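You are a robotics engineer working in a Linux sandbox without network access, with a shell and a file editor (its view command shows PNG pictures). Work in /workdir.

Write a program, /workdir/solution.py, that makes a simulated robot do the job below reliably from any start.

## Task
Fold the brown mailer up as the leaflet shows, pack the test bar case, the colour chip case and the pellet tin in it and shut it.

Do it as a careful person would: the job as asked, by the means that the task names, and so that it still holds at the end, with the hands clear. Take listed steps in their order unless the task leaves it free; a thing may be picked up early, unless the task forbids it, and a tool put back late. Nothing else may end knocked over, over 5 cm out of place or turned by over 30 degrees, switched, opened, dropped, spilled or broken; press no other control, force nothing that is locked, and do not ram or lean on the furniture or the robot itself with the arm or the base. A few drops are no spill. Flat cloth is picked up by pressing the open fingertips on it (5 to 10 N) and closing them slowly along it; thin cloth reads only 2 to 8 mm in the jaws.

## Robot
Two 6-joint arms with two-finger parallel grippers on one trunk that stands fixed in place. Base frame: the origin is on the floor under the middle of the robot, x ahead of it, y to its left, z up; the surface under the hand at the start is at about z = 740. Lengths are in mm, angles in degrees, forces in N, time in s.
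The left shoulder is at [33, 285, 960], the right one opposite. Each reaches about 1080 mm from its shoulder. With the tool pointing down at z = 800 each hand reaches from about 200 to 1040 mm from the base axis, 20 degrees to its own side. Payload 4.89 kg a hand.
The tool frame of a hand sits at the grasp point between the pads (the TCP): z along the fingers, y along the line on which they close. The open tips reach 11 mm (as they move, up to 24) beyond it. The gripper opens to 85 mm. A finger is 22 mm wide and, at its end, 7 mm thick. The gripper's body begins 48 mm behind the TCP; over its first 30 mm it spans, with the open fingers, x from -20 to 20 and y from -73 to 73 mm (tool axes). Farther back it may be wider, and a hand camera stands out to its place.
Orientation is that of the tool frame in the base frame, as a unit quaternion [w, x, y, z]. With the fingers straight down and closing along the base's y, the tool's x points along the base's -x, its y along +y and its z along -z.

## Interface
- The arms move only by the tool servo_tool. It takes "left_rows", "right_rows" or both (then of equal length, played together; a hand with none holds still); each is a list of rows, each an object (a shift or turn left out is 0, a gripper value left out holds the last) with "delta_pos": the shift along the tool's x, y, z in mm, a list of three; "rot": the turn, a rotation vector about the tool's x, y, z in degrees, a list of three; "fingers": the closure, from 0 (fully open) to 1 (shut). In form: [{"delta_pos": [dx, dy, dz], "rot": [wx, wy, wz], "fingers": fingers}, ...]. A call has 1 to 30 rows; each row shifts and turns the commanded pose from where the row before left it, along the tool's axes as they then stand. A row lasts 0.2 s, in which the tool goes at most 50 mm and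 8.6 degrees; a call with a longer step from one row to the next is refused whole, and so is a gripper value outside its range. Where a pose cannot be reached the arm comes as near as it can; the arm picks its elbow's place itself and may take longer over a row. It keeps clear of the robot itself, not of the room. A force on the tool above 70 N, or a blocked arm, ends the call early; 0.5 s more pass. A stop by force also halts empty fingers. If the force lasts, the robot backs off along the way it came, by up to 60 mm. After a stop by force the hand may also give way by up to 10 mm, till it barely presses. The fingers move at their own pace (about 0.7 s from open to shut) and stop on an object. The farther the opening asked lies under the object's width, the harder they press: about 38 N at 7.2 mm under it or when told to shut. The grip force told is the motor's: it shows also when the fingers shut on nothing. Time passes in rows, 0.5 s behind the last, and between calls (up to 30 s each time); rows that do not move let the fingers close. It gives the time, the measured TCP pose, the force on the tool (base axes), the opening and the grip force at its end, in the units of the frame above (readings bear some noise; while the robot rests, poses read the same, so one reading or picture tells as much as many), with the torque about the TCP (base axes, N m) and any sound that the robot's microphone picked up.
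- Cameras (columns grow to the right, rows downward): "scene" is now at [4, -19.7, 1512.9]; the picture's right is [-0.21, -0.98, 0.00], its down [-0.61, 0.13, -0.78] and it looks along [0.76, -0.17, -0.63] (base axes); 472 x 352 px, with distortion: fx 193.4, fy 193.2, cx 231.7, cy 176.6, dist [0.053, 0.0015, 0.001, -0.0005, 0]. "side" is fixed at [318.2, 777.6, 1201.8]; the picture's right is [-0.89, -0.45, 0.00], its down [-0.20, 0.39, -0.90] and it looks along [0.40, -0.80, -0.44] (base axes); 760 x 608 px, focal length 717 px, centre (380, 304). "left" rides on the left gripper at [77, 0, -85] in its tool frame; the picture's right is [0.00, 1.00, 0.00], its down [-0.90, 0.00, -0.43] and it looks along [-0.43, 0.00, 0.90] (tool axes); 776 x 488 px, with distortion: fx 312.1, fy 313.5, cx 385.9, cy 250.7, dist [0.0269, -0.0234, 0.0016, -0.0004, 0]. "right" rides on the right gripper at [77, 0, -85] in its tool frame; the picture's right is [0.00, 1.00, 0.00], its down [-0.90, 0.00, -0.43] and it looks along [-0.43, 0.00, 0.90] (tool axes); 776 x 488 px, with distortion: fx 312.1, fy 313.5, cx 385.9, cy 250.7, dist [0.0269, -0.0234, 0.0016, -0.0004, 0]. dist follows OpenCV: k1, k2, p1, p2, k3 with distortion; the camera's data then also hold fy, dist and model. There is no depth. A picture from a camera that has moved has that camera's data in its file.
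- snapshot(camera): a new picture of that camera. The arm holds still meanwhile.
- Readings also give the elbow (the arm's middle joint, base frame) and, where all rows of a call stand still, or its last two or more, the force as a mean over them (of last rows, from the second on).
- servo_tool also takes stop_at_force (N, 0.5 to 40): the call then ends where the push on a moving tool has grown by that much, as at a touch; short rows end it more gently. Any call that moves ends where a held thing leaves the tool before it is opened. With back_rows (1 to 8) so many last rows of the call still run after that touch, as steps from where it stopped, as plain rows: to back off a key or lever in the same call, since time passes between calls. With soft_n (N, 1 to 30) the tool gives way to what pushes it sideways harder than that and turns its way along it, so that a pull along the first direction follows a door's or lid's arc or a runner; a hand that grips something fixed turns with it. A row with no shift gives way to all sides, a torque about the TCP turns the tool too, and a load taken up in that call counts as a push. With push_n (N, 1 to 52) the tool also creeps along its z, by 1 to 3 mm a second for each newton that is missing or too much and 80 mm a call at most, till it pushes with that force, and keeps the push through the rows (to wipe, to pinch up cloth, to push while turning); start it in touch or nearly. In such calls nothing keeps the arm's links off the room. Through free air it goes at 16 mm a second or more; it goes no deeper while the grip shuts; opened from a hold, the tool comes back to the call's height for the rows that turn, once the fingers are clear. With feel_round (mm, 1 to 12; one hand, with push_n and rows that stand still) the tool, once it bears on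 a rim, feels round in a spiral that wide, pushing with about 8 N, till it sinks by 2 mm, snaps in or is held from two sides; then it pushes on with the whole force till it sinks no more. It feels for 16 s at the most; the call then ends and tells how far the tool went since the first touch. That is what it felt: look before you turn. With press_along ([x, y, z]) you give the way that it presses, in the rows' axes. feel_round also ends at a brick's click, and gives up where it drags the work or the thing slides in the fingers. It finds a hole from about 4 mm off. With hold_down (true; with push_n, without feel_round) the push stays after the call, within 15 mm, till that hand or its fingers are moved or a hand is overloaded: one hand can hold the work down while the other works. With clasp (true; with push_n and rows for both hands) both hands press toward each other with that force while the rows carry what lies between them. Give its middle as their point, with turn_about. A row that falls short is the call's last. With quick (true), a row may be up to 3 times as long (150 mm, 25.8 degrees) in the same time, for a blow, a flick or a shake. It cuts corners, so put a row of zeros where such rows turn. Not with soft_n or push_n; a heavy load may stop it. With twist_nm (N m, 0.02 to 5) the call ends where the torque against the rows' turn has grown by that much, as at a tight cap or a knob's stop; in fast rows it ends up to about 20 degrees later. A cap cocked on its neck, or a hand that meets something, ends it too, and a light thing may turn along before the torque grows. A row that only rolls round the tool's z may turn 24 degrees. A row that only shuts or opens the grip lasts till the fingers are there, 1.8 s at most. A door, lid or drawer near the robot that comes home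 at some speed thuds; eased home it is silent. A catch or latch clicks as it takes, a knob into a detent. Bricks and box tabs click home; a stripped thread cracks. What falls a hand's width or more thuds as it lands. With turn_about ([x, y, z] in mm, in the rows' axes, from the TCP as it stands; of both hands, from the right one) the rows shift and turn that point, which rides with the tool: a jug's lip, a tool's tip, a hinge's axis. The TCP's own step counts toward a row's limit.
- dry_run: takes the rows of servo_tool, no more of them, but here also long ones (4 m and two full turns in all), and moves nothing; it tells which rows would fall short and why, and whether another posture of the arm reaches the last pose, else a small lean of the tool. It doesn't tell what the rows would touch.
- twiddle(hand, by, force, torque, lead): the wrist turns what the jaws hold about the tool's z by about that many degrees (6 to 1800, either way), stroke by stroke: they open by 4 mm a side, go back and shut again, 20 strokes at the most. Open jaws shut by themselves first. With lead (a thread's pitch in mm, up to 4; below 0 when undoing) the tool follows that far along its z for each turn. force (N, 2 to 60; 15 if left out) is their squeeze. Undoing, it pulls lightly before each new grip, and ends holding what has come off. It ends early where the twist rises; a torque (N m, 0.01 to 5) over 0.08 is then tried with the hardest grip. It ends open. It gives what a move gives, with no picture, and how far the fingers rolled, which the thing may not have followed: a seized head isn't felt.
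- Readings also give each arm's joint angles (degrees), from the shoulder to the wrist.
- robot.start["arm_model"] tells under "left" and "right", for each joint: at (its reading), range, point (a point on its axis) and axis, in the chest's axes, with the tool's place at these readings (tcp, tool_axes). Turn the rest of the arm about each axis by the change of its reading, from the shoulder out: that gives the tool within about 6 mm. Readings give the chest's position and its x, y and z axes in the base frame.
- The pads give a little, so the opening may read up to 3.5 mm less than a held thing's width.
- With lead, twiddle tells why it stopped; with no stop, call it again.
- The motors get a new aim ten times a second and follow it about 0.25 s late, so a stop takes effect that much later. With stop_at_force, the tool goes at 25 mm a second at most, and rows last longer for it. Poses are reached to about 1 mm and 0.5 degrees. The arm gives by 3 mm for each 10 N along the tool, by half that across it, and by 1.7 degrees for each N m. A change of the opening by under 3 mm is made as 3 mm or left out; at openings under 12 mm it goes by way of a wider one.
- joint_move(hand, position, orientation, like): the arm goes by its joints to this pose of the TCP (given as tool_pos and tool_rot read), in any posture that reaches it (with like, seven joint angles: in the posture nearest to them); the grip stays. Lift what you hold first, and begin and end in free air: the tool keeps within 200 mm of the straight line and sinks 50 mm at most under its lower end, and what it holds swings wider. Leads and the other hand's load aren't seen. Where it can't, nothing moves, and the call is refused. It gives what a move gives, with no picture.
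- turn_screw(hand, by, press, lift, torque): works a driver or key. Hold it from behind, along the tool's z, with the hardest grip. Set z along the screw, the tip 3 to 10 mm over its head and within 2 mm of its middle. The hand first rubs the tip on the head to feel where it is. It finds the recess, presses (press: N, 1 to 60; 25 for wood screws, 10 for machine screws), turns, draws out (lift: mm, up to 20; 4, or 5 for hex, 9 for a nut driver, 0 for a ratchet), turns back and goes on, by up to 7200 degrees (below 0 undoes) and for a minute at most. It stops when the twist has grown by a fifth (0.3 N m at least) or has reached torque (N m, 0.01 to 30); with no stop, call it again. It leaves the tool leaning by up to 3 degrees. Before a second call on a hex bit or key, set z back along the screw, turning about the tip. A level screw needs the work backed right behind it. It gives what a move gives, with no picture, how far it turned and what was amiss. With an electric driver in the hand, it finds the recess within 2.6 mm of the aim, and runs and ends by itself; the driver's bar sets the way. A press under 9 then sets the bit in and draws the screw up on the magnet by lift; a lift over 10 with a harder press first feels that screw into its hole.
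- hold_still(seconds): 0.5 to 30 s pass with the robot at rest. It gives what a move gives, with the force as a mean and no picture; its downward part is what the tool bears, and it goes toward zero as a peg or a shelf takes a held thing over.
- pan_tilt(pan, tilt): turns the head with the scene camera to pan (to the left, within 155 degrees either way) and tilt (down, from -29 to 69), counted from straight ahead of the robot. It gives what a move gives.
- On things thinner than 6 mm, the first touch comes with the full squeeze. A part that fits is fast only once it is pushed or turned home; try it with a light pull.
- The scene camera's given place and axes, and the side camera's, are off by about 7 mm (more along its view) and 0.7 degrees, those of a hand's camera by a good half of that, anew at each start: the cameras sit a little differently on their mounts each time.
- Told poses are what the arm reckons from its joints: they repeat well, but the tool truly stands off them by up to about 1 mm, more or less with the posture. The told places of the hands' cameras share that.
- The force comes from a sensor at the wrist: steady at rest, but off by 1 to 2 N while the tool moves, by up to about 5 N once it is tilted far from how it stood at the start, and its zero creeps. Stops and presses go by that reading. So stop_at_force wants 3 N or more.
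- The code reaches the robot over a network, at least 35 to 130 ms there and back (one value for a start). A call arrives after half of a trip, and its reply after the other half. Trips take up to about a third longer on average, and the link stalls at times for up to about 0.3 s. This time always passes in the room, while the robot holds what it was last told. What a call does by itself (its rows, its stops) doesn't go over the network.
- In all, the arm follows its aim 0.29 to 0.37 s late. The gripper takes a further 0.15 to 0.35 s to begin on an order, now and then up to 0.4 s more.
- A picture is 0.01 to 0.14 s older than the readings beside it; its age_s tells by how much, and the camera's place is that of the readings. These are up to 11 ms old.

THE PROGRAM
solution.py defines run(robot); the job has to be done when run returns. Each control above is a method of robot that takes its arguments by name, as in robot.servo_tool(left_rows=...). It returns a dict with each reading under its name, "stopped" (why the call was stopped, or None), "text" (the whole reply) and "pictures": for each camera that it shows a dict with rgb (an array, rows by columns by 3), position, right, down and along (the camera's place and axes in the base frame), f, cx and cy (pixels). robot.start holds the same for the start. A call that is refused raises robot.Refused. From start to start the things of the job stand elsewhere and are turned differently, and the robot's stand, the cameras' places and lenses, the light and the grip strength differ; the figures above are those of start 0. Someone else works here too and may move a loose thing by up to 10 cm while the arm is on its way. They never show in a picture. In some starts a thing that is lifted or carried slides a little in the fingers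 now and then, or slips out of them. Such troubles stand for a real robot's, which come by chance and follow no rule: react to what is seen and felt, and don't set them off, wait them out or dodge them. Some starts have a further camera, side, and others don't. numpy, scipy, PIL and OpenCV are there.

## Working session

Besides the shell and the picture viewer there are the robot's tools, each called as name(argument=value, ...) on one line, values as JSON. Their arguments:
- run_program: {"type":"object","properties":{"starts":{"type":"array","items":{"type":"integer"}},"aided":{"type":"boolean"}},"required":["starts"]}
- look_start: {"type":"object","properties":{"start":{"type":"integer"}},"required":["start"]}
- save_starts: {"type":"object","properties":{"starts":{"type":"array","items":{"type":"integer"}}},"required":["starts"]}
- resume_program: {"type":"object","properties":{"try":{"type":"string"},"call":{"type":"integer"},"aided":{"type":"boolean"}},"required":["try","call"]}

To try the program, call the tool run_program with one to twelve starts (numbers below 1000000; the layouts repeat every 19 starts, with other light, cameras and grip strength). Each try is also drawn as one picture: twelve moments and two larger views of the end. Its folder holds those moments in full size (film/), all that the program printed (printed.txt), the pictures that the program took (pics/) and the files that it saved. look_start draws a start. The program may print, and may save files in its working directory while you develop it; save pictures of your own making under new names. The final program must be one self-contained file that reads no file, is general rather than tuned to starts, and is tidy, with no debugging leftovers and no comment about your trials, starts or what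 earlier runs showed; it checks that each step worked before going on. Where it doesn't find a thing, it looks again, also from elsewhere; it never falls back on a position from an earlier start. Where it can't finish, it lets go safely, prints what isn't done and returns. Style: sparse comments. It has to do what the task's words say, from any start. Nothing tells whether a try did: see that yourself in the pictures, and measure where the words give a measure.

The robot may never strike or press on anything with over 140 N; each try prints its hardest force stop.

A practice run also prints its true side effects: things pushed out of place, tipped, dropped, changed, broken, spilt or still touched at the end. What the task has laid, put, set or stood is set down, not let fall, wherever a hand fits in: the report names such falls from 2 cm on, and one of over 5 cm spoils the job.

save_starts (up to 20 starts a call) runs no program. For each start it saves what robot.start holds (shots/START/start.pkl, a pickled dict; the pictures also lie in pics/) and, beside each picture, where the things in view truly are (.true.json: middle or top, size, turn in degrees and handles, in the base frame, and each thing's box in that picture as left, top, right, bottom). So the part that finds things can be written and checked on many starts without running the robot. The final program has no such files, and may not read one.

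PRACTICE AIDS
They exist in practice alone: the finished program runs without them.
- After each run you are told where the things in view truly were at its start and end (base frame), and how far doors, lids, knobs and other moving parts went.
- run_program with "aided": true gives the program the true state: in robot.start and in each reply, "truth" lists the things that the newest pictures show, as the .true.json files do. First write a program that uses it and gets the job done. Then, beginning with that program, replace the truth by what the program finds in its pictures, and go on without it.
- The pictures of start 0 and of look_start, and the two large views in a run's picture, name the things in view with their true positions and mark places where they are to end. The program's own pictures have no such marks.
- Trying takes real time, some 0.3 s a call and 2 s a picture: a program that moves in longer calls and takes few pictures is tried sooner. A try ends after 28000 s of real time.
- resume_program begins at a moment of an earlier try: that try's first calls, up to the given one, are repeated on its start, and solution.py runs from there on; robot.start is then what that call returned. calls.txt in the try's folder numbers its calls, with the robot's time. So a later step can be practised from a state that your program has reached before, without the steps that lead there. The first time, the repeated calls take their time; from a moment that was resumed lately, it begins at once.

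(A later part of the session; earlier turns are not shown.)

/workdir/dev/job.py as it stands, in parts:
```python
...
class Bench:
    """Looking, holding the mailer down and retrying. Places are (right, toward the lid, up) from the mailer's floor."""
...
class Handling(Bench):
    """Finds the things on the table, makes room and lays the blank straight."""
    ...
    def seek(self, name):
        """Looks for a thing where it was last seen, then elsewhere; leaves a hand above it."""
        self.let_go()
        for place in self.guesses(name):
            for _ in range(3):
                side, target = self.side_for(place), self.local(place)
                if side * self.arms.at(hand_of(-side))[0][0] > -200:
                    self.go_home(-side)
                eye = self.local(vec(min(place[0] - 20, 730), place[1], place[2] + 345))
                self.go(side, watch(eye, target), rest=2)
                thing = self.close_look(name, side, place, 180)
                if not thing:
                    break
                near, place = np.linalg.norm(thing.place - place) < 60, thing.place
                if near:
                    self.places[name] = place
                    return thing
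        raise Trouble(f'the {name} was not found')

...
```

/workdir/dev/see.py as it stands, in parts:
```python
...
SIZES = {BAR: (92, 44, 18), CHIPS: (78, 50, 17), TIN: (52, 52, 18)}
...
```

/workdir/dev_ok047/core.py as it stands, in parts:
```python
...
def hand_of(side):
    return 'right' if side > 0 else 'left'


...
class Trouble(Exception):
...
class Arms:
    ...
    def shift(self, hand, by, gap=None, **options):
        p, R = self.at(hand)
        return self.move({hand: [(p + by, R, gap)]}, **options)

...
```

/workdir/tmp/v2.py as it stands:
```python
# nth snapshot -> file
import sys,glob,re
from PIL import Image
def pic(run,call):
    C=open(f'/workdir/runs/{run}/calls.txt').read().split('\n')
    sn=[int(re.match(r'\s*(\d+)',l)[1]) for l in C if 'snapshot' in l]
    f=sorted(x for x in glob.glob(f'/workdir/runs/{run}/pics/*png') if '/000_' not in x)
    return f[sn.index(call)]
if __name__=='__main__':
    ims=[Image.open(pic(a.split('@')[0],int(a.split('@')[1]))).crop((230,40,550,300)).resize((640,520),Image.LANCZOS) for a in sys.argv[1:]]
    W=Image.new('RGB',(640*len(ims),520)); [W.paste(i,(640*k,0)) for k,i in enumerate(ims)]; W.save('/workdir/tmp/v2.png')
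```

resume_program(try="048_start69", call=329, aided=true)

```text
start 69: the program ran to its end; ended at 1122 s after 132 calls; force stops 0; side effects: none; picture: runs/050_start69/film.png
truly, at the start (base frame, mm): brown mailer middle [705.0, -36.0, 741.0], turned -104.0 degrees; test bar case middle [814.0, 381.0, 749.0], turned 67.0 degrees; brown mailer inside top [709.0, -37.0, 743.0], turned -104.0 degrees; colour chip case middle [954.0, 141.0, 748.0], turned -139.0 degrees; pellet tin middle [790.0, -315.0, 749.0], turned 8.0 degrees; brown mailer right inner wall middle [658.0, -230.0, 741.0], turned to 0.0 degrees (shut 90.0, open 0.0); brown mailer right wall top middle [666.0, -196.0, 741.0], turned to 0.0 degrees (shut 90.0, open 0.0); brown mailer right outer wall middle [674.0, -163.0, 741.0], turned to -0.0 degrees (shut 90.0, open 0.0); brown mailer right back ear middle [761.0, -173.0, 741.0], turned to 0.0 degrees (shut 90.0, open 0.0); brown mailer left inner wall middle [752.0, 157.0, 741.0], turned to 0.0 degrees (shut 90.0, open 0.0); brown mailer left front ear middle [649.0, 101.0, 741.0], turned to -0.0 degrees (shut 90.0, open 0.0); brown mailer left wall top middle [744.0, 124.0, 741.0], turned to 0.0 degrees (shut 90.0, open 0.0); brown mailer right front ear middle [592.0, -132.0, 741.0], turned to -0.0 degrees (shut 90.0, open 0.0); brown mailer left outer wall middle [736.0, 90.0, 741.0], turned to -0.0 degrees (shut 90.0, open 0.0); brown mailer right lid wing middle [849.0, -185.0, 741.0], turned to 0.0 degrees (shut 90.0, open 0.0); brown mailer back wall middle [791.0, -57.0, 741.0], turned to -0.0 degrees (shut 90.0, open 0.0)
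truly, at the end (base frame, mm): brown mailer middle [703.0, 17.0, 741.0], turned -97.0 degrees; pellet tin middle [704.0, 22.0, 752.0], turned -37.0 degrees; brown mailer right wall top middle [692.0, -78.0, 804.0], turned to 91.5 degrees (shut 90.0, open 0.0); brown mailer left wall top middle [714.0, 111.0, 804.0], turned to 92.4 degrees (shut 90.0, open 0.0); brown mailer right lid wing middle [694.0, -70.0, 779.0], turned to 89.0 degrees (shut 90.0, open 0.0); brown mailer right back ear middle [723.0, -81.0, 771.0], turned to 89.5 degrees (shut 90.0, open 0.0); brown mailer left lid wing middle [714.0, 104.0, 779.0], turned to 89.0 degrees (shut 90.0, open 0.0); brown mailer right outer wall middle [692.0, -81.0, 773.0], turned to 89.6 degrees (shut 90.0, open 0.0); brown mailer left outer wall middle [714.0, 115.0, 773.0], turned to 89.6 degrees (shut 90.0, open 0.0); brown mailer right inner wall middle [692.0, -74.0, 773.0], turned to 87.9 degrees (shut 90.0, open 0.0); brown mailer left inner wall middle [713.0, 108.0, 773.0], turned to 86.9 degrees (shut 90.0, open 0.0); brown mailer lid middle [703.0, 17.0, 802.0], turned to 91.2 degrees (shut 90.0, open 0.0); brown mailer back wall middle [758.0, 10.0, 773.0], turned to 91.2 degrees (shut 90.0, open 0.0); brown mailer tuck flap middle [649.0, 23.0, 772.0], turned to 88.4 degrees (shut 90.0, open 0.0); brown mailer front wall middle [646.0, 23.0, 773.0], turned to 89.2 degrees (shut 90.0, open 0.0)
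truly, parts that move: brown mailer right inner wall turns from 90 (shut) to 0 (open) degrees: 0 at the start, 0 to 87.9 on the way, 87.9 at the end; brown mailer right wall top turns from 90 (shut) to 0 (open) degrees: 0 at the start, 0 to 92.5 on the way, 91.5 at the end; brown mailer right outer wall turns from 90 (shut) to 0 (open) degrees: -0 at the start, -0 to 90.4 on the way, 89.6 at the end; brown mailer right back ear turns from 90 (shut) to 0 (open) degrees: 0 at the start, 0 to 90 on the way, 89.5 at the end; brown mailer left inner wall turns from 90 (shut) to 0 (open) degrees: 0 at the start, 0 to 86.9 on the way, 86.9 at the end; brown mailer left front ear turns from 90 (shut) to 0 (open) degrees: -0 at the start, -0 to 90 on the way, 89.5 at the end; brown mailer left wall top turns from 90 (shut) to 0 (open) degrees: 0 at the start, 0 to 92.9 on the way, 92.4 at the end; brown mailer right front ear turns from 90 (shut) to 0 (open) degrees: -0 at the start, -0 to 90 on the way, 89.5 at the end
```

```bash
cd /workdir; grep -v "^   c " runs/050*/log.txt | cut -c1-150
```

```text
STEP pack the colour chip case call 305 t=788
  look #308 q=0.82 at=[697.   19.3 -96.3] err=[2.  1.3 0.7] LBE=84/90
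  see 311 colo (array([-496.6,  145.4]), np.True_) (array([ 2.2, -0.1]), 0.5, 748.0, 0)
  see 313 colo (array([-497.5,  145.1]), np.True_) (array([2. , 0.8]), 0.3, 748.0, 0)
  see 331 colo (array([57.7,  3.3]), np.True_) (array([0.9, 0.6]), -0.8, 751.0, 0)
STEP pack the pellet tin call 331 t=842
  look #334 q=0.73 at=[696.5  19.4 -96.5] err=[1.5 1.4 0.5] LBE=84/90
  see 337 pell (array([366.9, 140.6]), np.True_) (array([0., 0.]), False, 749.0, 0)
  see 339 pell (array([367.1, 141.3]), np.True_) (array([ 0.6, -0.3]), False, 749.0, 0)
  see 354 pell (array([-5. ,  1.6]), np.True_) (array([1.7, 1.2]), False, 752.0, 0)
STEP draw the test bar case in call 354 t=884
  see 356 test (array([-61.1,   4.1]), np.True_) (array([3.5, 0.6]), 0.2, 752.0, 0)
  see 358 test (array([-60.7,   1.6]), np.True_) (array([0.9, 0.5]), -0.0, 752.0, 0)
  look #364 q=0.76 at=[696.8  18.4 -96.8] err=[ 0.8 -0.6  0.2] 
  see 372 test (array([-54.8,   3.6]), np.True_) (array([0.8, 0.4]), 0.2, 752.0, 0)
STEP draw the colour chip case in call 372 t=926
  see 375 colo (array([55.5,  4.4]), np.True_) (array([0.7, 0.8]), -0.1, 751.0, 0)
  look #381 q=0.84 at=[697.5  20.2 -96.5] err=[0.5 1.2 0.5] LBE=82/90
  see 389 colo (array([52.6,  3.7]), np.True_) (array([0.3, 1.5]), 0.9, 751.0, 0)
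STEP bend the left wing call 389 t=968
  look #394 q=0.79 at=[698.4  18.2 -96.9] err=[0.4 0.2 0.1] 
  look #400 q=0.72 at=[700.3  18.1 -96.9] err=[0.3 0.1 0.1] LWg=89/87
STEP bend the tuck call 400 t=1004
  look #407 q=0.75 at=[700.1  19.7 -96.6] err=[0.1 1.7 0.4] LBE=81/90
  look #415 q=0.73 at=[701.8  19.2 -96.6] err=[-0.2  1.2  0.4] lid=4/0 tuck=63/50 LBE=81/90
STEP bend the right wing call 415 t=1051
  look #421 q=0.79 at=[703.4  19.2 -96.4] err=[0.4 1.2 0.6] tuck=65/49 LBE=81/90 RWg=89/87
STEP shut the lid call 421 t=1073
  !! STOP 426 stopped in row 3 (right hand): the held thing left the tool; the commanded pose is now the measured one
  look #437 q=0.84 at=[703.9  17.1 -96.7] err=[0.9 0.1 0.3] lid=91/91 tuck=89/88 LBE=83/90 RBE=85/90
The mailer is folded, packed and shut.
END t=1121 real=476
```

```bash
cd /workdir; cat > dev/w_drop.py <<'E'
_i2=Bench.__init__
def init2(s,robot):
    _i2(s,robot); s.straight=True
Bench.__init__=init2
_carry=Handling.carry
def carry(s,*way):
    name,side,_=s.load
    if len(way)==3 and name in DROPS:
        u=DROPS.pop(name); (a,R),(b,_)=way[1:]; k=(side*u-a[0])/(b[0]-a[0])
        _carry(s,way[0],way[1],(a+k*(b-a),R)); s.arms.shift(hand_of(side),0*Z,SIZES[name][1]+9,rest=4); s.arms.shift(hand_of(side),0*Z,SIZES[name][1]-8,rest=4)
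        raise Trouble('FORCED DROP')
    _carry(s,*way)
Handling.carry=carry
E
echo "DROPS={CHIPS:55,TIN:35}" > dev/w_d1.py; ./B from=048_start66:'pack the colour' with=w_drop with=w_d1 until='bend the left wing'
```

```text
pack the colour chip case call 285
```

resume_program(try="048_start66", call=285, aided=true)

```text
start 66: the program ran to its end; ended at 992 s after 138 calls; force stops 0; side effects: parcel tin was dropped, not set down; pellet tin was let fall 7 cm into its place; picture: runs/051_start66/film.png
truly, at the start (base frame, mm): brown mailer middle [630.0, -66.0, 741.0], turned -125.0 degrees; test bar case middle [583.0, 387.0, 749.0], turned 15.0 degrees; brown mailer inside top [634.0, -68.0, 743.0], turned -125.0 degrees; colour chip case middle [690.0, 243.0, 748.0], turned -114.0 degrees; pellet tin middle [568.0, -335.0, 749.0], turned -108.0 degrees; brown mailer right inner wall middle [517.0, -230.0, 741.0], turned to 0.0 degrees (shut 90.0, open 0.0); brown mailer right wall top middle [537.0, -202.0, 741.0], turned to 0.0 degrees (shut 90.0, open 0.0); brown mailer right outer wall middle [557.0, -173.0, 741.0], turned to -0.0 degrees (shut 90.0, open 0.0); brown mailer right back ear middle [634.0, -214.0, 741.0], turned to 0.0 degrees (shut 90.0, open 0.0); brown mailer left front ear middle [627.0, 82.0, 741.0], turned to -0.0 degrees (shut 90.0, open 0.0); brown mailer right front ear middle [491.0, -116.0, 741.0], turned to -0.0 degrees (shut 90.0, open 0.0); brown mailer right lid wing middle [712.0, -256.0, 741.0], turned to 0.0 degrees (shut 90.0, open 0.0); brown mailer left inner wall middle [743.0, 98.0, 741.0], turned to 0.0 degrees (shut 90.0, open 0.0); brown mailer left wall top middle [724.0,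 70.0, 741.0], turned to 0.0 degrees (shut 90.0, open 0.0); brown mailer left outer wall middle [704.0, 41.0, 741.0], turned to -0.0 degrees (shut 90.0, open 0.0); brown mailer back wall middle [703.0, -116.0, 741.0], turned to -0.0 degrees (shut 90.0, open 0.0)
truly, at the end (base frame, mm): brown mailer middle [589.0, 29.0, 741.0], turned -75.0 degrees; test bar case middle [579.0, 84.0, 752.0], turned 16.0 degrees; brown mailer inside top [593.0, 30.0, 743.0], turned -75.0 degrees; colour chip case middle [604.0, -19.0, 751.0], turned -167.0 degrees; pellet tin middle [590.0, 37.0, 752.0], turned -120.0 degrees; brown mailer tuck flap middle [642.0, 43.0, 942.0], turned to 0.9 degrees (shut 90.0, open 0.0); brown mailer lid middle [643.0, 43.0, 859.0], turned to -0.4 degrees (shut 90.0, open 0.0); brown mailer right lid wing middle [672.0, -63.0, 860.0], turned to 0.1 degrees (shut 90.0, open 0.0); brown mailer left lid wing middle [614.0, 150.0, 860.0], turned to 0.0 degrees (shut 90.0, open 0.0); brown mailer right wall top middle [614.0, -63.0, 804.0], turned to 91.6 degrees (shut 90.0, open 0.0); brown mailer back wall middle [643.0, 43.0, 773.0], turned to 90.6 degrees (shut 90.0, open 0.0); brown mailer right back ear middle [644.0, -55.0, 771.0], turned to 89.5 degrees (shut 90.0, open 0.0); brown mailer right inner wall middle [613.0, -60.0, 773.0], turned to 87.8 degrees (shut 90.0, open 0.0); brown mailer right outer wall middle [615.0, -66.0, 773.0], turned to 89.6 degrees (shut 90.0, open 0.0); brown mailer left wall top middle [564.0, 120.0, 804.0], turned to 93.1 degrees (shut 90.0, open 0.0); brown mailer right front ear middle [584.0, -71.0, 772.0], turned to 89.5 degrees (shut 90.0, open 0.0)
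truly, parts that move: brown mailer right inner wall turns from 90 (shut) to 0 (open) degrees: 0 at the start, 0 to 109.9 on the way, 87.8 at the end; brown mailer right wall top turns from 90 (shut) to 0 (open) degrees: 0 at the start, -0.2 to 93.3 on the way, 91.6 at the end; brown mailer right outer wall turns from 90 (shut) to 0 (open) degrees: -0 at the start, -0 to 90.4 on the way, 89.6 at the end; brown mailer right back ear turns from 90 (shut) to 0 (open) degrees: 0 at the start, -45 to 147 on the way, 89.5 at the end; brown mailer left front ear turns from 90 (shut) to 0 (open) degrees: -0 at the start, -61.8 to 154.3 on the way, 89.5 at the end; brown mailer right front ear turns from 90 (shut) to 0 (open) degrees: -0 at the start, -61.8 to 151.6 on the way, 89.5 at the end; brown mailer right lid wing turns from 90 (shut) to 0 (open) degrees: 0 at the start, 0 to 3.7 on the way, 0.1 at the end; brown mailer left inner wall turns from 90 (shut) to 0 (open) degrees: 0 at the start, 0 to 100.5 on the way, 86.2 at the end
```

```bash
cd /workdir; grep -v "^   c .*[^h]$" runs/051*/log.txt | cut -c1-150
```

```text
STEP pack the colour chip case call 285 t=700
  look #288 q=0.73 at=[571.5   2.6 -93.1] err=[-0.5 -1.4 -0.1] 
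  see 291 colo (array([-365.1,  168.9]), np.True_) (array([-1.4, -0.9]), 0.0, 748.0, 0)
  see 293 colo (array([-366.2,  169.5]), np.True_) (array([-0.8,  0.1]), -0.2, 748.0, 0)
pack the colour chip case: FORCED DROP
  look #310 q=0.69 at=[571.4   2.4 -93. ] err=[-0.6 -1.6 -0. ] LI=90/86
  see 313 colo None None
  spots edge 419 {'test': array([17.3, -2.8]), 'colo': array([21.3,  6.2]), 'pell': array([-6.7,  4.2])}
  see 317 colo (array([-6.2, -8.5]), np.True_) (array([-1.7, -1. ]), 1.0, 751.0, 0)
   c 319 servo t=763 l:[  0.5 -13.   45.8] F=[-0.1 -1.   0.7] o=0.0 touch
  see 323 colo (array([12.3,  0.6]), np.True_) (array([-0.6, -0.9]), 1.0, 751.0, 0)
  see 329 colo (array([60.6, -0. ]), np.True_) (array([ 0.2, -1.1]), -0.8, 751.0, 0)
STEP pack the pellet tin call 329 t=788
  look #332 q=0.76 at=[571.6   2.3 -93.1] err=[-0.4 -1.7 -0.1] LI=90/86
  see 335 pell (array([401.5,  47.5]), np.True_) (array([ 0.5, -1.2]), False, 749.0, 0)
  see 337 pell (array([400.8,  49. ]), np.True_) (array([ 2. , -0.6]), False, 749.0, 0)
pack the pellet tin: FORCED DROP
  look #354 q=0.72 at=[571.4   2.2 -93. ] err=[-0.6 -1.8 -0. ] LI=90/86
  see 357 pell None None
  spots edge 419 {'test': array([17.3, -2.8]), 'colo': array([ 0.2, -1.1]), 'pell': array([28.3, 99.2])}
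  see 361 pell (array([22.5,  6.4]), np.True_) (array([-1.4, -1.6]), False, 763.0, 27)
  see 364 pell (array([-56.7,  22. ]), np.True_) (array([1.4, 0.7]), False, 752.0, 0)
  see 367 pell (array([-53.9,  19.4]), np.True_) (array([-1.3, -2. ]), False, 752.0, 0)
   c 369 servo t=861 l:[-46.7  14.   46.9] F=[-0.3 -1.3 -0.1] o=0.0 touch
  see 373 pell (array([-43.6,  12.8]), np.True_) (array([-0.5, -1.9]), False, 752.0, 0)
  see 375 pell (array([-44.5,  12.7]), np.True_) (array([-0.5, -1. ]), False, 752.0, 0)
pack the pellet tin: not yet done
  look #380 q=0.83 at=[587.8  27.4 -74.9] err=[-0.2 -0.6  0.1] LBE=85/90
  see 382 pell (array([-18.4,   3.5]), np.True_) (array([-0.5, -1. ]), False, 752.0, 0)
   c 384 servo t=897 l:[-10.1  -1.8  47. ] F=[-0.3 -1.   0.2] o=0.0 touch
  see 388 pell (array([-10.3,   2.3]), np.True_) (array([-0.6, -1.1]), False, 752.0, 0)
  see 390 pell (array([-10.3,   2.3]), np.True_) (array([-0.6, -1.1]), False, 752.0, 0)
STEP draw the test bar case in call 390 t=908
  see 392 test (array([-67.3,   4.4]), np.True_) (array([-1.4, -1.5]), 0.3, 752.0, 0)
   c 395 servo t=921 r:[111.4 -14.3  85.7] F=[ 0.9  0.4 -0.9] o=0.0 touch
  look #398 q=0.82 at=[587.5  26.5 -74.9] err=[-0.5 -2.5  0.1] RBE=86/90
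   c 400 servo t=935 l:[-61.2   0.7  46.8] F=[-1.  -1.3  1.7] o=0.0 touch
  see 406 test (array([-57.6,   4.3]), np.True_) (array([-1.3, -1.8]), -0.5, 752.0, 0)
STEP draw the colour chip case in call 406 t=949
  see 409 colo (array([39.9,  1. ]), np.True_) (array([0.9, 0.2]), 0.0, 751.0, 0)
   c 412 servo t=964 l:[-111.9  -14.8   87. ] F=[-2.3 -0.6  0.4] o=0.0 touch
  look #415 q=0.85 at=[588.5  29.1 -74.7] err=[-0.5  0.1  0.3] LBE=83/90
   c 417 servo t=977 r:[35.5 -6.  45.8] F=[-0.7 -1.   2.5] o=0.0 touch
  see 423 colo (array([50.8,  2.7]), np.True_) (array([ 0.5, -0.3]), 1.0, 751.0, 0)
STEP bend the left wing call 423 t=992
END t=992 real=339
```

```bash
cd /workdir; sed -n '/pack the pellet tin: FORCED/,/not yet done/p' runs/051*/log.txt | cut -c1-170; python3 tmp/v2.py 051_start66@313 051_start66@357 051_start66@361
```

```text
pack the pellet tin: FORCED DROP
   c 347 hold_ t=819 l:[-269.7  -49.8  233. ] F=[-0.4 -0.8 -0.2] o=39.5 r:[ 34.2  -4.9 110.2] F=[-0.2 -0.4  0.2] o=44.5 
   c 348 servo t=820 l:[-269.8  -49.8  231.8] F=[-0.3 -0.9 -0.1] o=39.5 
   c 349 servo t=822 r:[ 34.4  -5.  180.6] F=[-0.3  0.1 -0.7] o=44.5 
   c 350 servo t=824 r:[ 34.7  -4.9 272.4] F=[-0.1 -0.2 -0.4] o=44.5 
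   c 351 servo t=826 r:[269.8 -49.  233. ] F=[-0.5 -0.3 -0.3] o=40.3 
   c 352 servo t=828 l:[-176.6   51.4  287.4] F=[-1.4 -1.3  0. ] o=85.1 r:[177.1  52.3 288.3] F=[ 0.8  0.5 -2.3] o=85.1 
  look #354 q=0.72 at=[571.4   2.2 -93. ] err=[-0.6 -1.8 -0. ] LI=90/86
   c 355 servo t=831 l:[-270.2  -50.2  232.5] F=[-0.3 -0.7 -0.4] o=40.3 
   c 356 servo t=833 r:[402.5  90.8 248.9] F=[-0.2 -0.3 -0.3] o=85.1 
  see 357 pell None None
   c 358 servo t=837 l:[-399.7 -143.6  370.7] F=[-0.3 -0.7 -0.1] o=85.1 r:[418.5 -99.9 369.7] F=[-0.3 -0.2 -0.1] o=84.7 
  spots edge 419 {'test': array([17.3, -2.8]), 'colo': array([ 0.2, -1.1]), 'pell': array([28.3, 99.2])}
   c 360 servo t=841 l:[-79.   74.1 248.6] F=[ 0.1 -0.6 -0.1] o=85.1 
  see 361 pell (array([22.5,  6.4]), np.True_) (array([-1.4, -1.6]), False, 763.0, 27)
   c 362 servo t=844 l:[-269.9  -50.5  232.9] F=[ 0.2 -0.6 -0.6] o=39.9 
   c 363 servo t=847 r:[ 22.8  49.3 249.2] F=[-0.3 -0.3 -0.3] o=84.7 
  see 364 pell (array([-56.7,  22. ]), np.True_) (array([1.4, 0.7]), False, 752.0, 0)
   c 365 servo t=851 r:[270.2 -50.1 232.2] F=[-0.1 -0.5 -0.3] o=40.3 
   c 366 servo t=853 l:[-54.9  64.5 249.2] F=[ 0.1 -1.  -0.1] o=85.1 
  see 367 pell (array([-53.9,  19.4]), np.True_) (array([-1.3, -2. ]), False, 752.0, 0)
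   c 368 servo t=858 l:[-47.   14.2  71.2] F=[-0.4 -1.  -0.5] o=0.0 
   c 369 servo t=861 l:[-46.7  14.   46.9] F=[-0.3 -1.3 -0.1] o=0.0 touch
   c 370 servo t=868 l:[ 0.9 -5.1 45.8] F=[-0.8 -1.   2.1] o=0.0 
   c 371 servo t=871 l:[  0.4 -55.3 260.3] F=[-0.3 -0.9 -1.2] o=0.0 
   c 372 servo t=873 l:[-52.8  62.  248.6] F=[-0.2 -0.9 -0.4] o=85.1 
  see 373 pell (array([-43.6,  12.8]), np.True_) (array([-0.5, -1.9]), False, 752.0, 0)
   c 374 servo t=876 l:[-42.6  55.  248.7] F=[ 0.  -0.9 -0.5] o=85.1 
  see 375 pell (array([-44.5,  12.7]), np.True_) (array([-0.5, -1. ]), False, 752.0, 0)
pack the pellet tin: not yet doneTraceback (most recent call last):
  File "/workdir/tmp/v2.py", line 10, in <module>
    ims=[Image.open(pic(a.split('@')[0],int(a.split('@')[1]))).crop((230,40,550,300)).resize((640,520),Image.LANCZOS) for a in sys.argv[1:]]
                    ~~~^^^^^^^^^^^^^^^^^^^^^^^^^^^^^^^^^^^^^^
  File "/workdir/tmp/v2.py", line 8, in pic
    return f[sn.index(call)]
           ~^^^^^^^^^^^^^^^^
IndexError: list index out of range
```

View /workdir/tmp/v2.png

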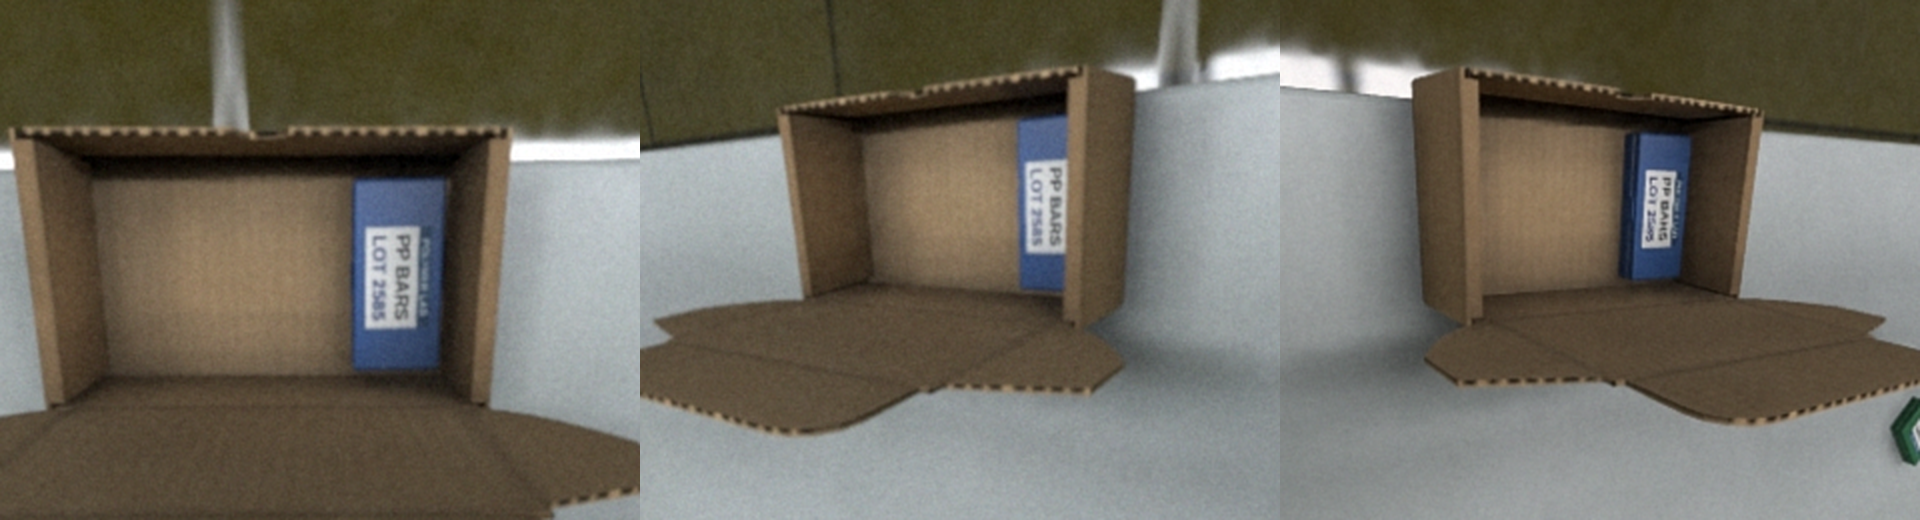

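```bash
cd /workdir; grep -n snapshot runs/051*/calls.txt | awk '$0' | tail -32 | awk '{printf "%s ",$1}'; echo; ls runs/051*/pics/*.png | xargs -n1 basename | tr '\n' ' '; ls runs/051*/film; cat runs/051*/printed.txt | head
```

```text
293:293 309:309 310:310 313:313 315:315 317:317 323:323 329:329 331:331 332:332 335:335 337:337 353:353 354:354 357:357 359:359 361:361 364:364 367:367 373:373 375:375 379:379 380:380 382:382 388:388 390:390 392:392 398:398 406:406 409:409 415:415 423:423 
335_left.png 337_left.png 338_right.png 341_left.png 343_left.png 360_left.png 361_right.png 364_left.png 366_scene.png 368_left.png 374_left.png 380_right.png 382_left.png 383_right.png 387_right.png 389_right.png 405_left.png 406_right.png 409_right.png 412_scene.png 414_left.png 417_right.png 420_left.png 426_left.png 428_left.png 433_left.png 434_right.png 436_left.png 442_left.png 444_left.png 446_left.png 452_left.png 461_left.png 464_right.png 470_right.png 479_right.png 00_0s.png
01_45s.png
02_81s.png
03_118s.png
04_166s.png
05_239s.png
06_381s.png
07_526s.png
08_682s.png
09_793s.png
10_883s.png
11_992s.png
```

```bash
cd /workdir/runs/051_start66/pics; python3 -c "
from PIL import Image
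W=Image.new('RGB',(1552,976))
for k,f in enumerate(('414_left','417_right','420_left','405_left')): W.paste(Image.open(f+'.png'),(776*(k%2),488*(k//2)))
W.save('/workdir/tmp/v2.png')"
```

```text
(no output)
```

View /workdir/tmp/v2.png

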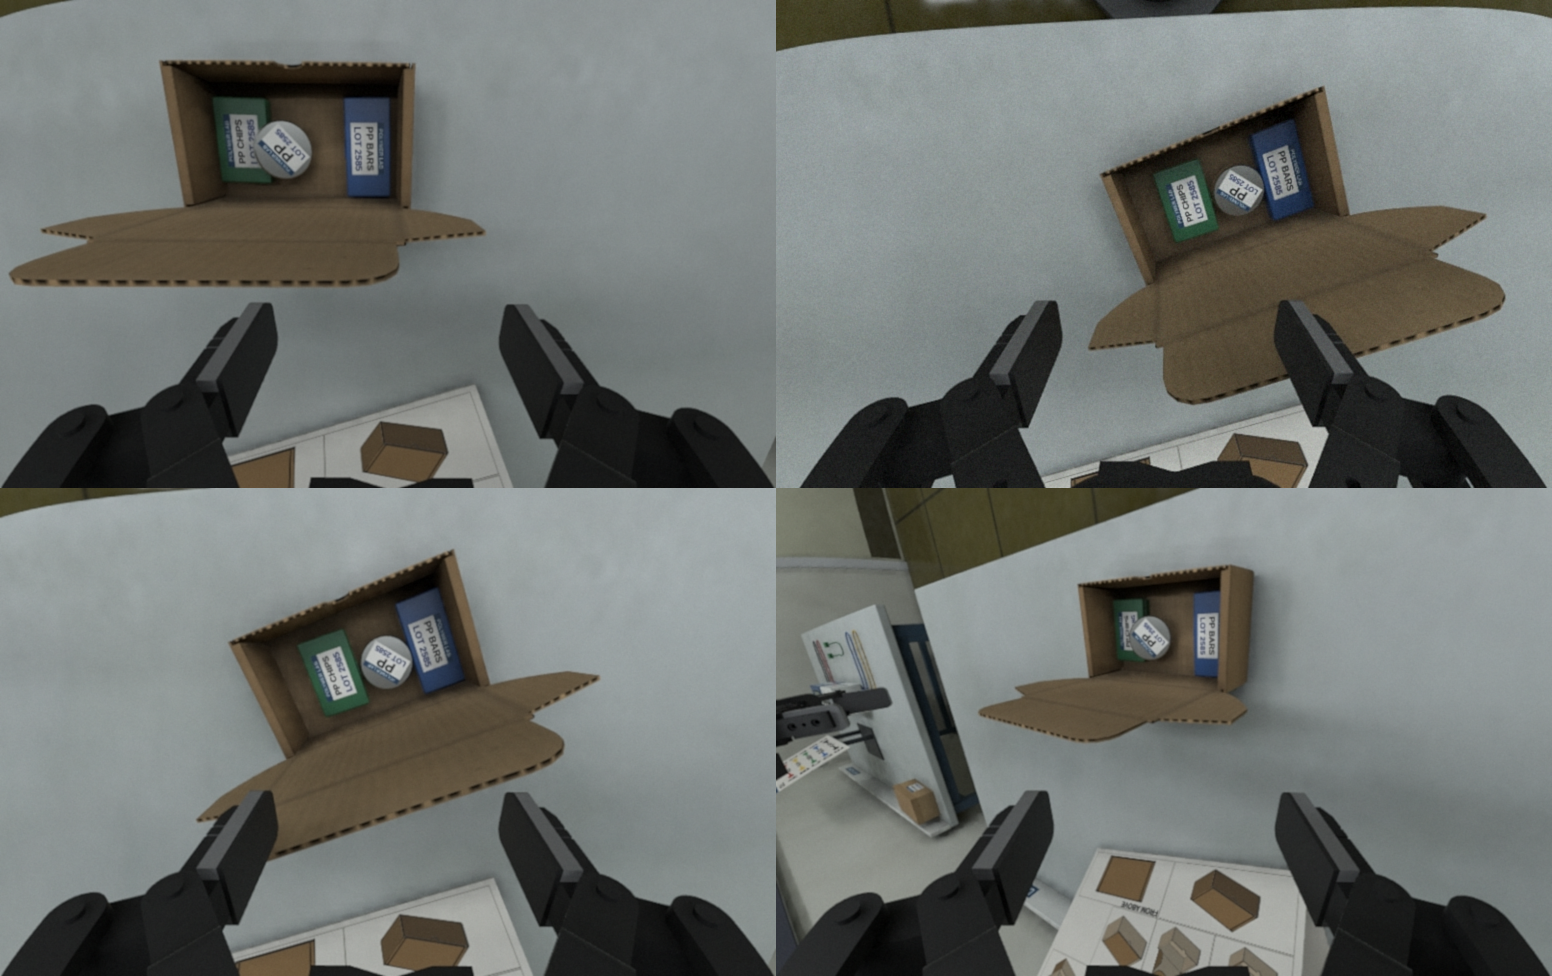

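```bash
cd /workdir; sed -i 's/place\[2\] + 345))/place[2] + 368))/' dev/job.py; grep -n "368" dev/job.py; sed -n '/STEP lock the right/,/STEP lean the lid back from the right/p' runs/048_start60/log.txt | cut -c1-170;  sed -n '/STEP lock the left/,/STEP lean the lid back from the left/p' runs/048_start65/log.txt | cut -c1-170
```

```text
217:                eye = self.local(vec(min(place[0] - 20, 730), place[1], place[2] + 368))
STEP lock the right inner wall call 190 t=500
   c 191 servo t=502 r:[269.4 -50.5 232.9] F=[0.8 0.8 0.6] o=40.0 
   c 192 servo t=505 r:[214.6 -15.   67.7] F=[4.3 0.6 0.8] o=20.0  right inner=20 right top=1 right wall=46
   c 193 servo t=508 r:[118.9 -14.1 102.4] F=[3.8 0.2 0.6] o=20.0  right inner=22 right top=3 right wall=90
   c 194 servo t=514 r:[ 88.9 -14.5  44.9] F=[3.5 1.5 4.8] o=35.2  right inner=49 right wall=90 right top=97
   c 195 servo t=518 r:[ 95.3 -14.7  49.9] F=[ 4.5  1.6 -6.4] o=12.0  right inner=107 right top=70 right wall=90
   c 196 servo t=521 r:[ 96.2 -14.4  50.5] F=[ 6.7 -0.1 -1.8] o=9.2  right inner=111 right top=69 right wall=90
   c 197 servo t=524 r:[ 96.  -14.3  50.4] F=[10.4 -8.6 27. ] o=9.2  right inner=111 right top=69 right wall=90
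   c 198 servo t=526 r:[ 94.  -13.9  44.7] F=[ 0.6  0.6 -0.3] o=34.0  right inner=109 right wall=90 right top=69
   c 199 servo t=527 r:[ 95.1 -14.2 129.9] F=[ 0.5  1.5 -0.4] o=34.0  right top=69 right inner=109 right wall=90
   c 200 servo t=528 r:[94.2 -3.4 99.7] F=[1.2 0.2 0.2] o=0.0  right top=69 right inner=109 right wall=90
   c 201 servo t=531 r:[93.1 -3.2 92.4] F=[ 4.3 -3.7 33.9] o=0.0  right top=69 right inner=110 right wall=90
   c 202 servo t=532 r:[ 94.4  -3.7 132.6] F=[ 0.7  1.1 -0.4] o=0.0  right top=69 right inner=109 right wall=90
   c 203 servo t=534 r:[ 93.2 -28.8 101.1] F=[0.9 0.7 0. ] o=0.0  right top=69 right inner=109 right wall=90
   c 204 servo t=537 r:[ 93.  -28.9  91.3] F=[ 3.8 -9.2 41.7] o=0.0  right top=70 right inner=109 right wall=90
   c 205 servo t=538 r:[ 93.5 -28.8 130.1] F=[ 1.   0.4 -0.2] o=0.0  right top=69 right inner=109 right wall=90
   c 206 servo t=540 r:[93.9 19.7 98.9] F=[1.1 0.8 1. ] o=0.0  right top=69 right inner=109 right wall=90
   c 207 servo t=543 r:[93.5 19.7 93.2] F=[ 4.2 -6.3 36.7] o=0.0  right top=69 right inner=110 right wall=90
   c 208 servo t=544 r:[ 94.3  19.4 130.7] F=[ 0.7  1.4 -0.6] o=0.0  right top=69 right inner=109 right wall=90
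   c 209 servo t=545 r:[149.4 -20.5 174.2] F=[1.  1.5 1. ] o=0.0  right top=69 right inner=109
   c 210 servo t=548 r:[176.5  50.9 287.6] F=[3.  0.6 0.2] o=85.2  right inner=109 right wall=90 right top=69
  look #211 q=0.73 at=[551.4  -7.4 -90.3] err=[-0.6  1.6 -0.3] RW=88/90 RT=90/69 RI=90/109
lock the right inner wall: not yet done
   c 212 servo t=551 r:[269.8 -49.5 232.7] F=[0.2 0.  0.2] o=40.0  right inner=109 right wall=90 right top=69
   c 213 servo t=553 l:[-33.3 -27.3 117.5] F=[ 0.1 -0.5 -1.3] o=0.0  right inner=65
   c 214 servo t=556 l:[-270.6  -49.6  232.3] F=[-0.4 -0.  -0.3] o=40.0  right top=51 right inner=65 right wall=52
   c 215 servo t=559 l:[-177.2   52.   287.5] F=[ 0.5  0.3 -1.3] o=85.2 r:[176.9  51.3 287.6] F=[ 3.  -0.6  0.9] o=85.2  right inner=65 right top=51 right wall=52
  look #217 q=0.68 at=[549.6  -8.5 -90.5] err=[-0.4  0.5 -0.5] RBE=82/86 RW=52/52 RT=90/51 RI=90/65
   c 218 servo t=567 l:[-34.7 -19.9 108.6] F=[ 0.2 -0.4  0.4] o=0.0  right inner=65
   c 219 servo t=570 l:[-34.9  -7.   38.4] F=[0.  0.  0.1] o=0.0 
   c 220 servo t=572 l:[-35.   -4.8  28.6] F=[-0.3 -0.1  0.6] o=0.0 touch
   c 221 servo t=575 l:[-34.8  -4.9  27.9] F=[-5.5 -8.7 43. ] o=0.0 
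   c 222 servo t=578 r:[176.2  51.8 288.4] F=[ 2.8 -0.1  0.4] o=85.2 
  look #223 q=0.69 at=[549.8  -7.5 -90.3] err=[-0.2  1.5 -0.3] RBE=82/86 RW=50 RT=90 RI=90
   c 224 servo t=581 r:[270.9 -49.6 232.8] F=[1.2 1.1 0.5] o=40.4 
   c 225 servo t=588 r:[ 92.5 -13.6  80.2] F=[ 3.7  0.6 -0.6] o=40.4  right top=51 right inner=65 right wall=89
   c 226 servo t=592 r:[ 90.1 -14.   43.4] F=[1.6 0.3 1.4] o=35.2  right inner=82 right wall=87 right top=67
   c 227 servo t=595 r:[ 96.2 -13.7  50.9] F=[ 0.8 -0.1 -5.4] o=10.8  right top=70 right inner=108 right wall=90
   c 228 servo t=598 r:[ 96.7 -13.5  51.2] F=[ 2.7  0.9 -4.3] o=9.2  right top=70 right inner=110 right wall=90
   c 229 servo t=601 r:[ 96.6 -13.4  50.9] F=[ 4.5 -5.8 28.3] o=9.2  right top=72 right inner=108 right wall=90
   c 230 servo t=602 r:[ 96.2 -13.6  44.2] F=[0.3 0.4 0.4] o=34.4  right inner=106 right wall=90 right top=73
   c 231 servo t=604 r:[ 96.2 -13.9 129.3] F=[0.9 1.  0.5] o=34.4  right top=74 right inner=106 right wall=90
   c 232 servo t=606 r:[95.3 -3.3 99. ] F=[1.  1.3 0.6] o=0.0  right top=74 right inner=106 right wall=90
  SOUND 233 click, click
   c 233 servo t=609 r:[93.8 -3.1 90.1] F=[ 0.4 -2.6 30.2] o=0.0  right top=94 right inner=86 right wall=90
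   c 234 servo t=610 r:[ 95.1  -3.5 132.1] F=[ 1.3  1.1 -0.2] o=0.0  right top=93 right inner=86 right wall=90
   c 235 servo t=611 r:[150.2 -20.4 173.4] F=[0.1 1.2 0.3] o=0.0  right top=93 right inner=86
   c 236 servo t=614 r:[177.2  51.7 287.7] F=[3.3 0.7 0.8] o=85.2  right inner=86 right wall=90
  look #237 q=0.76 at=[551.   -8.3 -90.4] err=[-1.   0.7 -0.4] RW=88/90 RT=90 RI=90/86
STEP lean the lid back from the right wall call 237 t=614
STEP lock the left inner wall call 257 t=648
   c 258 servo t=651 l:[-34.7 -25.7 116.3] F=[ 0.5 -0.7  0.6] o=0.0 
   c 259 servo t=654 l:[-269.3  -48.2  233.3] F=[-0.4 -0.8 -1. ] o=40.0 
   c 260 servo t=659 r:[ 33.9 -20.2 109.5] F=[-0.3 -0.2  0.3] o=0.0 
   c 261 servo t=662 r:[34.3 -7.1 40. ] F=[ 0.  -0.4  0.8] o=0.0 
   c 262 servo t=665 r:[34.2 -5.3 28.9] F=[-0.3  0.1  1.7] o=0.0 touch
   c 263 servo t=668 r:[34.3 -5.1 28. ] F=[ 4.8 -9.8 45.2] o=0.0 
   c 264 servo t=671 l:[-174.3   52.8  287.7] F=[ 1.  -2.3  0. ] o=85.1 
  look #265 q=0.80 at=[633.9  -2.3 -90.5] err=[-2.1 -1.3 -0.5] RBE=83/90
   c 266 servo t=673 l:[-270.2  -49.7  233.5] F=[ 0.  -0.4 -0.6] o=40.3 
   c 267 servo t=676 l:[-215.8  -15.2   69.2] F=[ 1.6 -3.   0.6] o=20.3  left inner=19 left top=1 left wall=46
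   c 268 servo t=679 l:[-120.7  -15.4  102.4] F=[-0.4 -1.4  0.1] o=20.0  left inner=20 left top=3 left wall=89
   c 269 servo t=685 l:[-89.7 -15.6  44.7] F=[ 0.5 -1.3  3.1] o=34.7  left inner=48 left wall=90 left top=99
  !! STOP 270 stopped in row 12 (left hand): the held thing left the tool; the commanded pose is now the measured one
   c 270 servo t=689 l:[-96.1 -14.9  53.1] F=[-1.   0.1 -1.4] o=11.2 touch left top=70 left inner=108 left wall=90
   c 271 servo t=690 l:[-95.6 -13.9  52.6] F=[-2.6 -2.1 -0.2] o=11.2  left top=70 left inner=108 left wall=90
   c 272 servo t=693 l:[-96.5 -13.8  52.7] F=[-3.2 -0.7  1.8] o=9.5  left top=69 left inner=111 left wall=90
   c 273 servo t=696 l:[-96.5 -13.5  52.5] F=[-6.9 -9.3 31.4] o=9.5  left top=70 left inner=110 left wall=90
   c 274 servo t=698 l:[-95.4 -14.   43.9] F=[ 0.1 -0.5 -0.5] o=34.0  left inner=109 left wall=90 left top=69
   c 275 servo t=699 l:[-95.3 -13.3 129.4] F=[ 0.4 -0.8 -0.7] o=34.0  left top=69 left inner=109 left wall=90
   c 276 servo t=701 l:[-94.4  -3.6  99.9] F=[ 0.4 -0.2  0.8] o=0.0  left top=69 left inner=109 left wall=90
   c 277 servo t=705 l:[-94.1  -2.6  92.3] F=[-2.6 -5.4 31.1] o=0.0  left top=70 left inner=109 left wall=90
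   c 278 servo t=706 l:[-93.9  -3.1 132.1] F=[ 0.3 -0.4 -0.1] o=0.0  left top=69 left inner=109 left wall=90
   c 279 servo t=707 l:[-94.5 -27.9 100.5] F=[ 0.3 -0.1  0.2] o=0.0  left top=69 left inner=109 left wall=90
   c 280 servo t=710 l:[-93.9 -28.   90.9] F=[ -3.4 -10.   37.2] o=0.0  left top=69 left inner=109 left wall=90
   c 281 servo t=712 l:[-94.4 -28.4 129.6] F=[ 0.3 -0.2 -0.1] o=0.0  left top=70 left inner=109
   c 282 servo t=713 l:[-94.2  20.2  99.1] F=[ 0.6 -0.8  1.3] o=0.0  left top=69 left inner=109 left wall=90
   c 283 servo t=717 l:[-94.   20.2  93.4] F=[-3.  -8.  36.5] o=0.0  left top=69 left inner=109 left wall=90
   c 284 servo t=718 l:[-94.7  20.1 130.5] F=[ 0.7 -0.7  1.2] o=0.0  left top=70 left inner=109 left wall=90
   c 285 servo t=719 l:[-149.9  -19.7  174.1] F=[-0.1 -0.2  0.1] o=0.0  left top=70 left inner=109
   c 286 servo t=722 l:[-176.5   51.8  287.5] F=[ 1.4 -1.7 -0.1] o=85.1  left inner=109
  look #287 q=0.82 at=[636.1  -2.  -90.6] err=[-1.9 -2.  -0.6] LW=89 LT=90 LI=90/109 RBE=83/90
lock the left inner wall: not yet done
   c 288 servo t=725 l:[-269.5  -50.   232.4] F=[ 0.6 -0.5  0. ] o=40.0  left inner=109
   c 289 servo t=728 r:[ 34.9 -25.4 117.5] F=[0.3 0.3 0. ] o=0.0  left top=70
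   c 290 servo t=730 r:[270.6 -49.9 231.9] F=[-0.2 -0.6  0.1] o=40.0  left top=70 left wall=90 left inner=109
   c 291 servo t=734 l:[-176.8   51.4  288.6] F=[ 0.7 -1.9 -0.4] o=85.1 r:[177.1  52.8 287.2] F=[0.3 0.4 0. ] o=85.1  left top=70 left inner=109 left wall=90
  look #293 q=0.74 at=[635.3  -1.8 -90.2] err=[-0.7 -1.8 -0.2] LBE=83/90 LW=89/90 LT=90/70 LI=90/109 RBE=83/90
   c 294 servo t=739 r:[ 34.  -20.9 108. ] F=[ 0.1 -0.3  0. ] o=0.0  left top=70
   c 295 servo t=743 r:[34.6 -7.6 38.5] F=[ 0.3 -0.4  0.2] o=0.0  left inner=109
   c 296 servo t=745 r:[34.6 -5.4 28.9] F=[-0.9  0.2  1.6] o=0.0 touch left inner=109
   c 297 servo t=748 r:[34.4 -5.7 28.2] F=[  4.5 -10.   45. ] o=0.0  left inner=109
   c 298 servo t=750 l:[-176.7   52.   288.8] F=[ 1.1 -2.   0.2] o=85.1  left inner=109
  look #299 q=0.79 at=[635.1  -1.5 -90.7] err=[-1.9 -1.5 -0.7] LW=90 LT=90 LI=90/109 RBE=83/90
   c 300 servo t=753 l:[-269.9  -49.4  232.4] F=[ 0.1 -0.5 -0.3] o=40.3  left inner=109
   c 301 servo t=759 l:[-91.8 -13.6  80.1] F=[-2.  -2.   0.5] o=40.3  left top=69 left inner=109 left wall=90
   c 302 servo t=763 l:[-90.2 -14.1  43.5] F=[-1.8 -1.8  1.3] o=34.7  left inner=80 left wall=87 left top=69
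  !! STOP 303 stopped in row 12 (left hand): the held thing left the tool; the commanded pose is now the measured one
   c 303 servo t=766 l:[-96.  -13.9  51.4] F=[-1.2 -2.4 -0.3] o=11.5 touch left top=70 left inner=108 left wall=90
   c 304 servo t=768 l:[-96.  -13.8  51.4] F=[-0.4 -1.7 -2.4] o=11.5  left top=70 left inner=108 left wall=90
   c 305 servo t=771 l:[-96.5 -13.7  51.6] F=[-2.9  1.   0.1] o=9.2  left top=69 left inner=111 left wall=90
   c 306 servo t=774 l:[-96.4 -13.5  51.4] F=[-6.4 -6.3 26.9] o=9.5  left top=70 left inner=110 left wall=90
   c 307 servo t=775 l:[-95.7 -13.9  44.4] F=[ 0.1 -0.9 -0.2] o=34.0  left inner=106 left wall=90 left top=74
   c 308 servo t=777 l:[-95.6 -14.2 128.8] F=[ 0.  -1.  -0.6] o=34.0  left top=74 left inner=105 left wall=90
   c 309 servo t=778 l:[-94.5  -3.6  99.7] F=[-0.1 -0.3  0. ] o=0.0  left top=74 left inner=105 left wall=90
  SOUND 310 click, click
   c 310 servo t=781 l:[-93.2  -3.1  90. ] F=[ 0.5 -4.4 27.8] o=0.0  left top=94 left inner=86 left wall=90
   c 311 servo t=782 l:[-94.1  -3.6 132. ] F=[0.2 0.  0.1] o=0.0  left top=93 left inner=86 left wall=90
   c 312 servo t=784 l:[-149.8  -20.2  173.6] F=[-0.2 -0.5 -0.8] o=0.0  left top=93 left inner=86
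   c 313 servo t=787 l:[-176.3   51.5  287.2] F=[ 0.9 -2.  -0.1] o=85.1  left inner=86
  look #314 q=0.75 at=[636.5  -1.  -90.6] err=[-1.5 -2.  -0.6] LW=89 LT=90 LI=90/86 RBE=83/90
STEP lean the lid back from the left wall call 314 t=787
```

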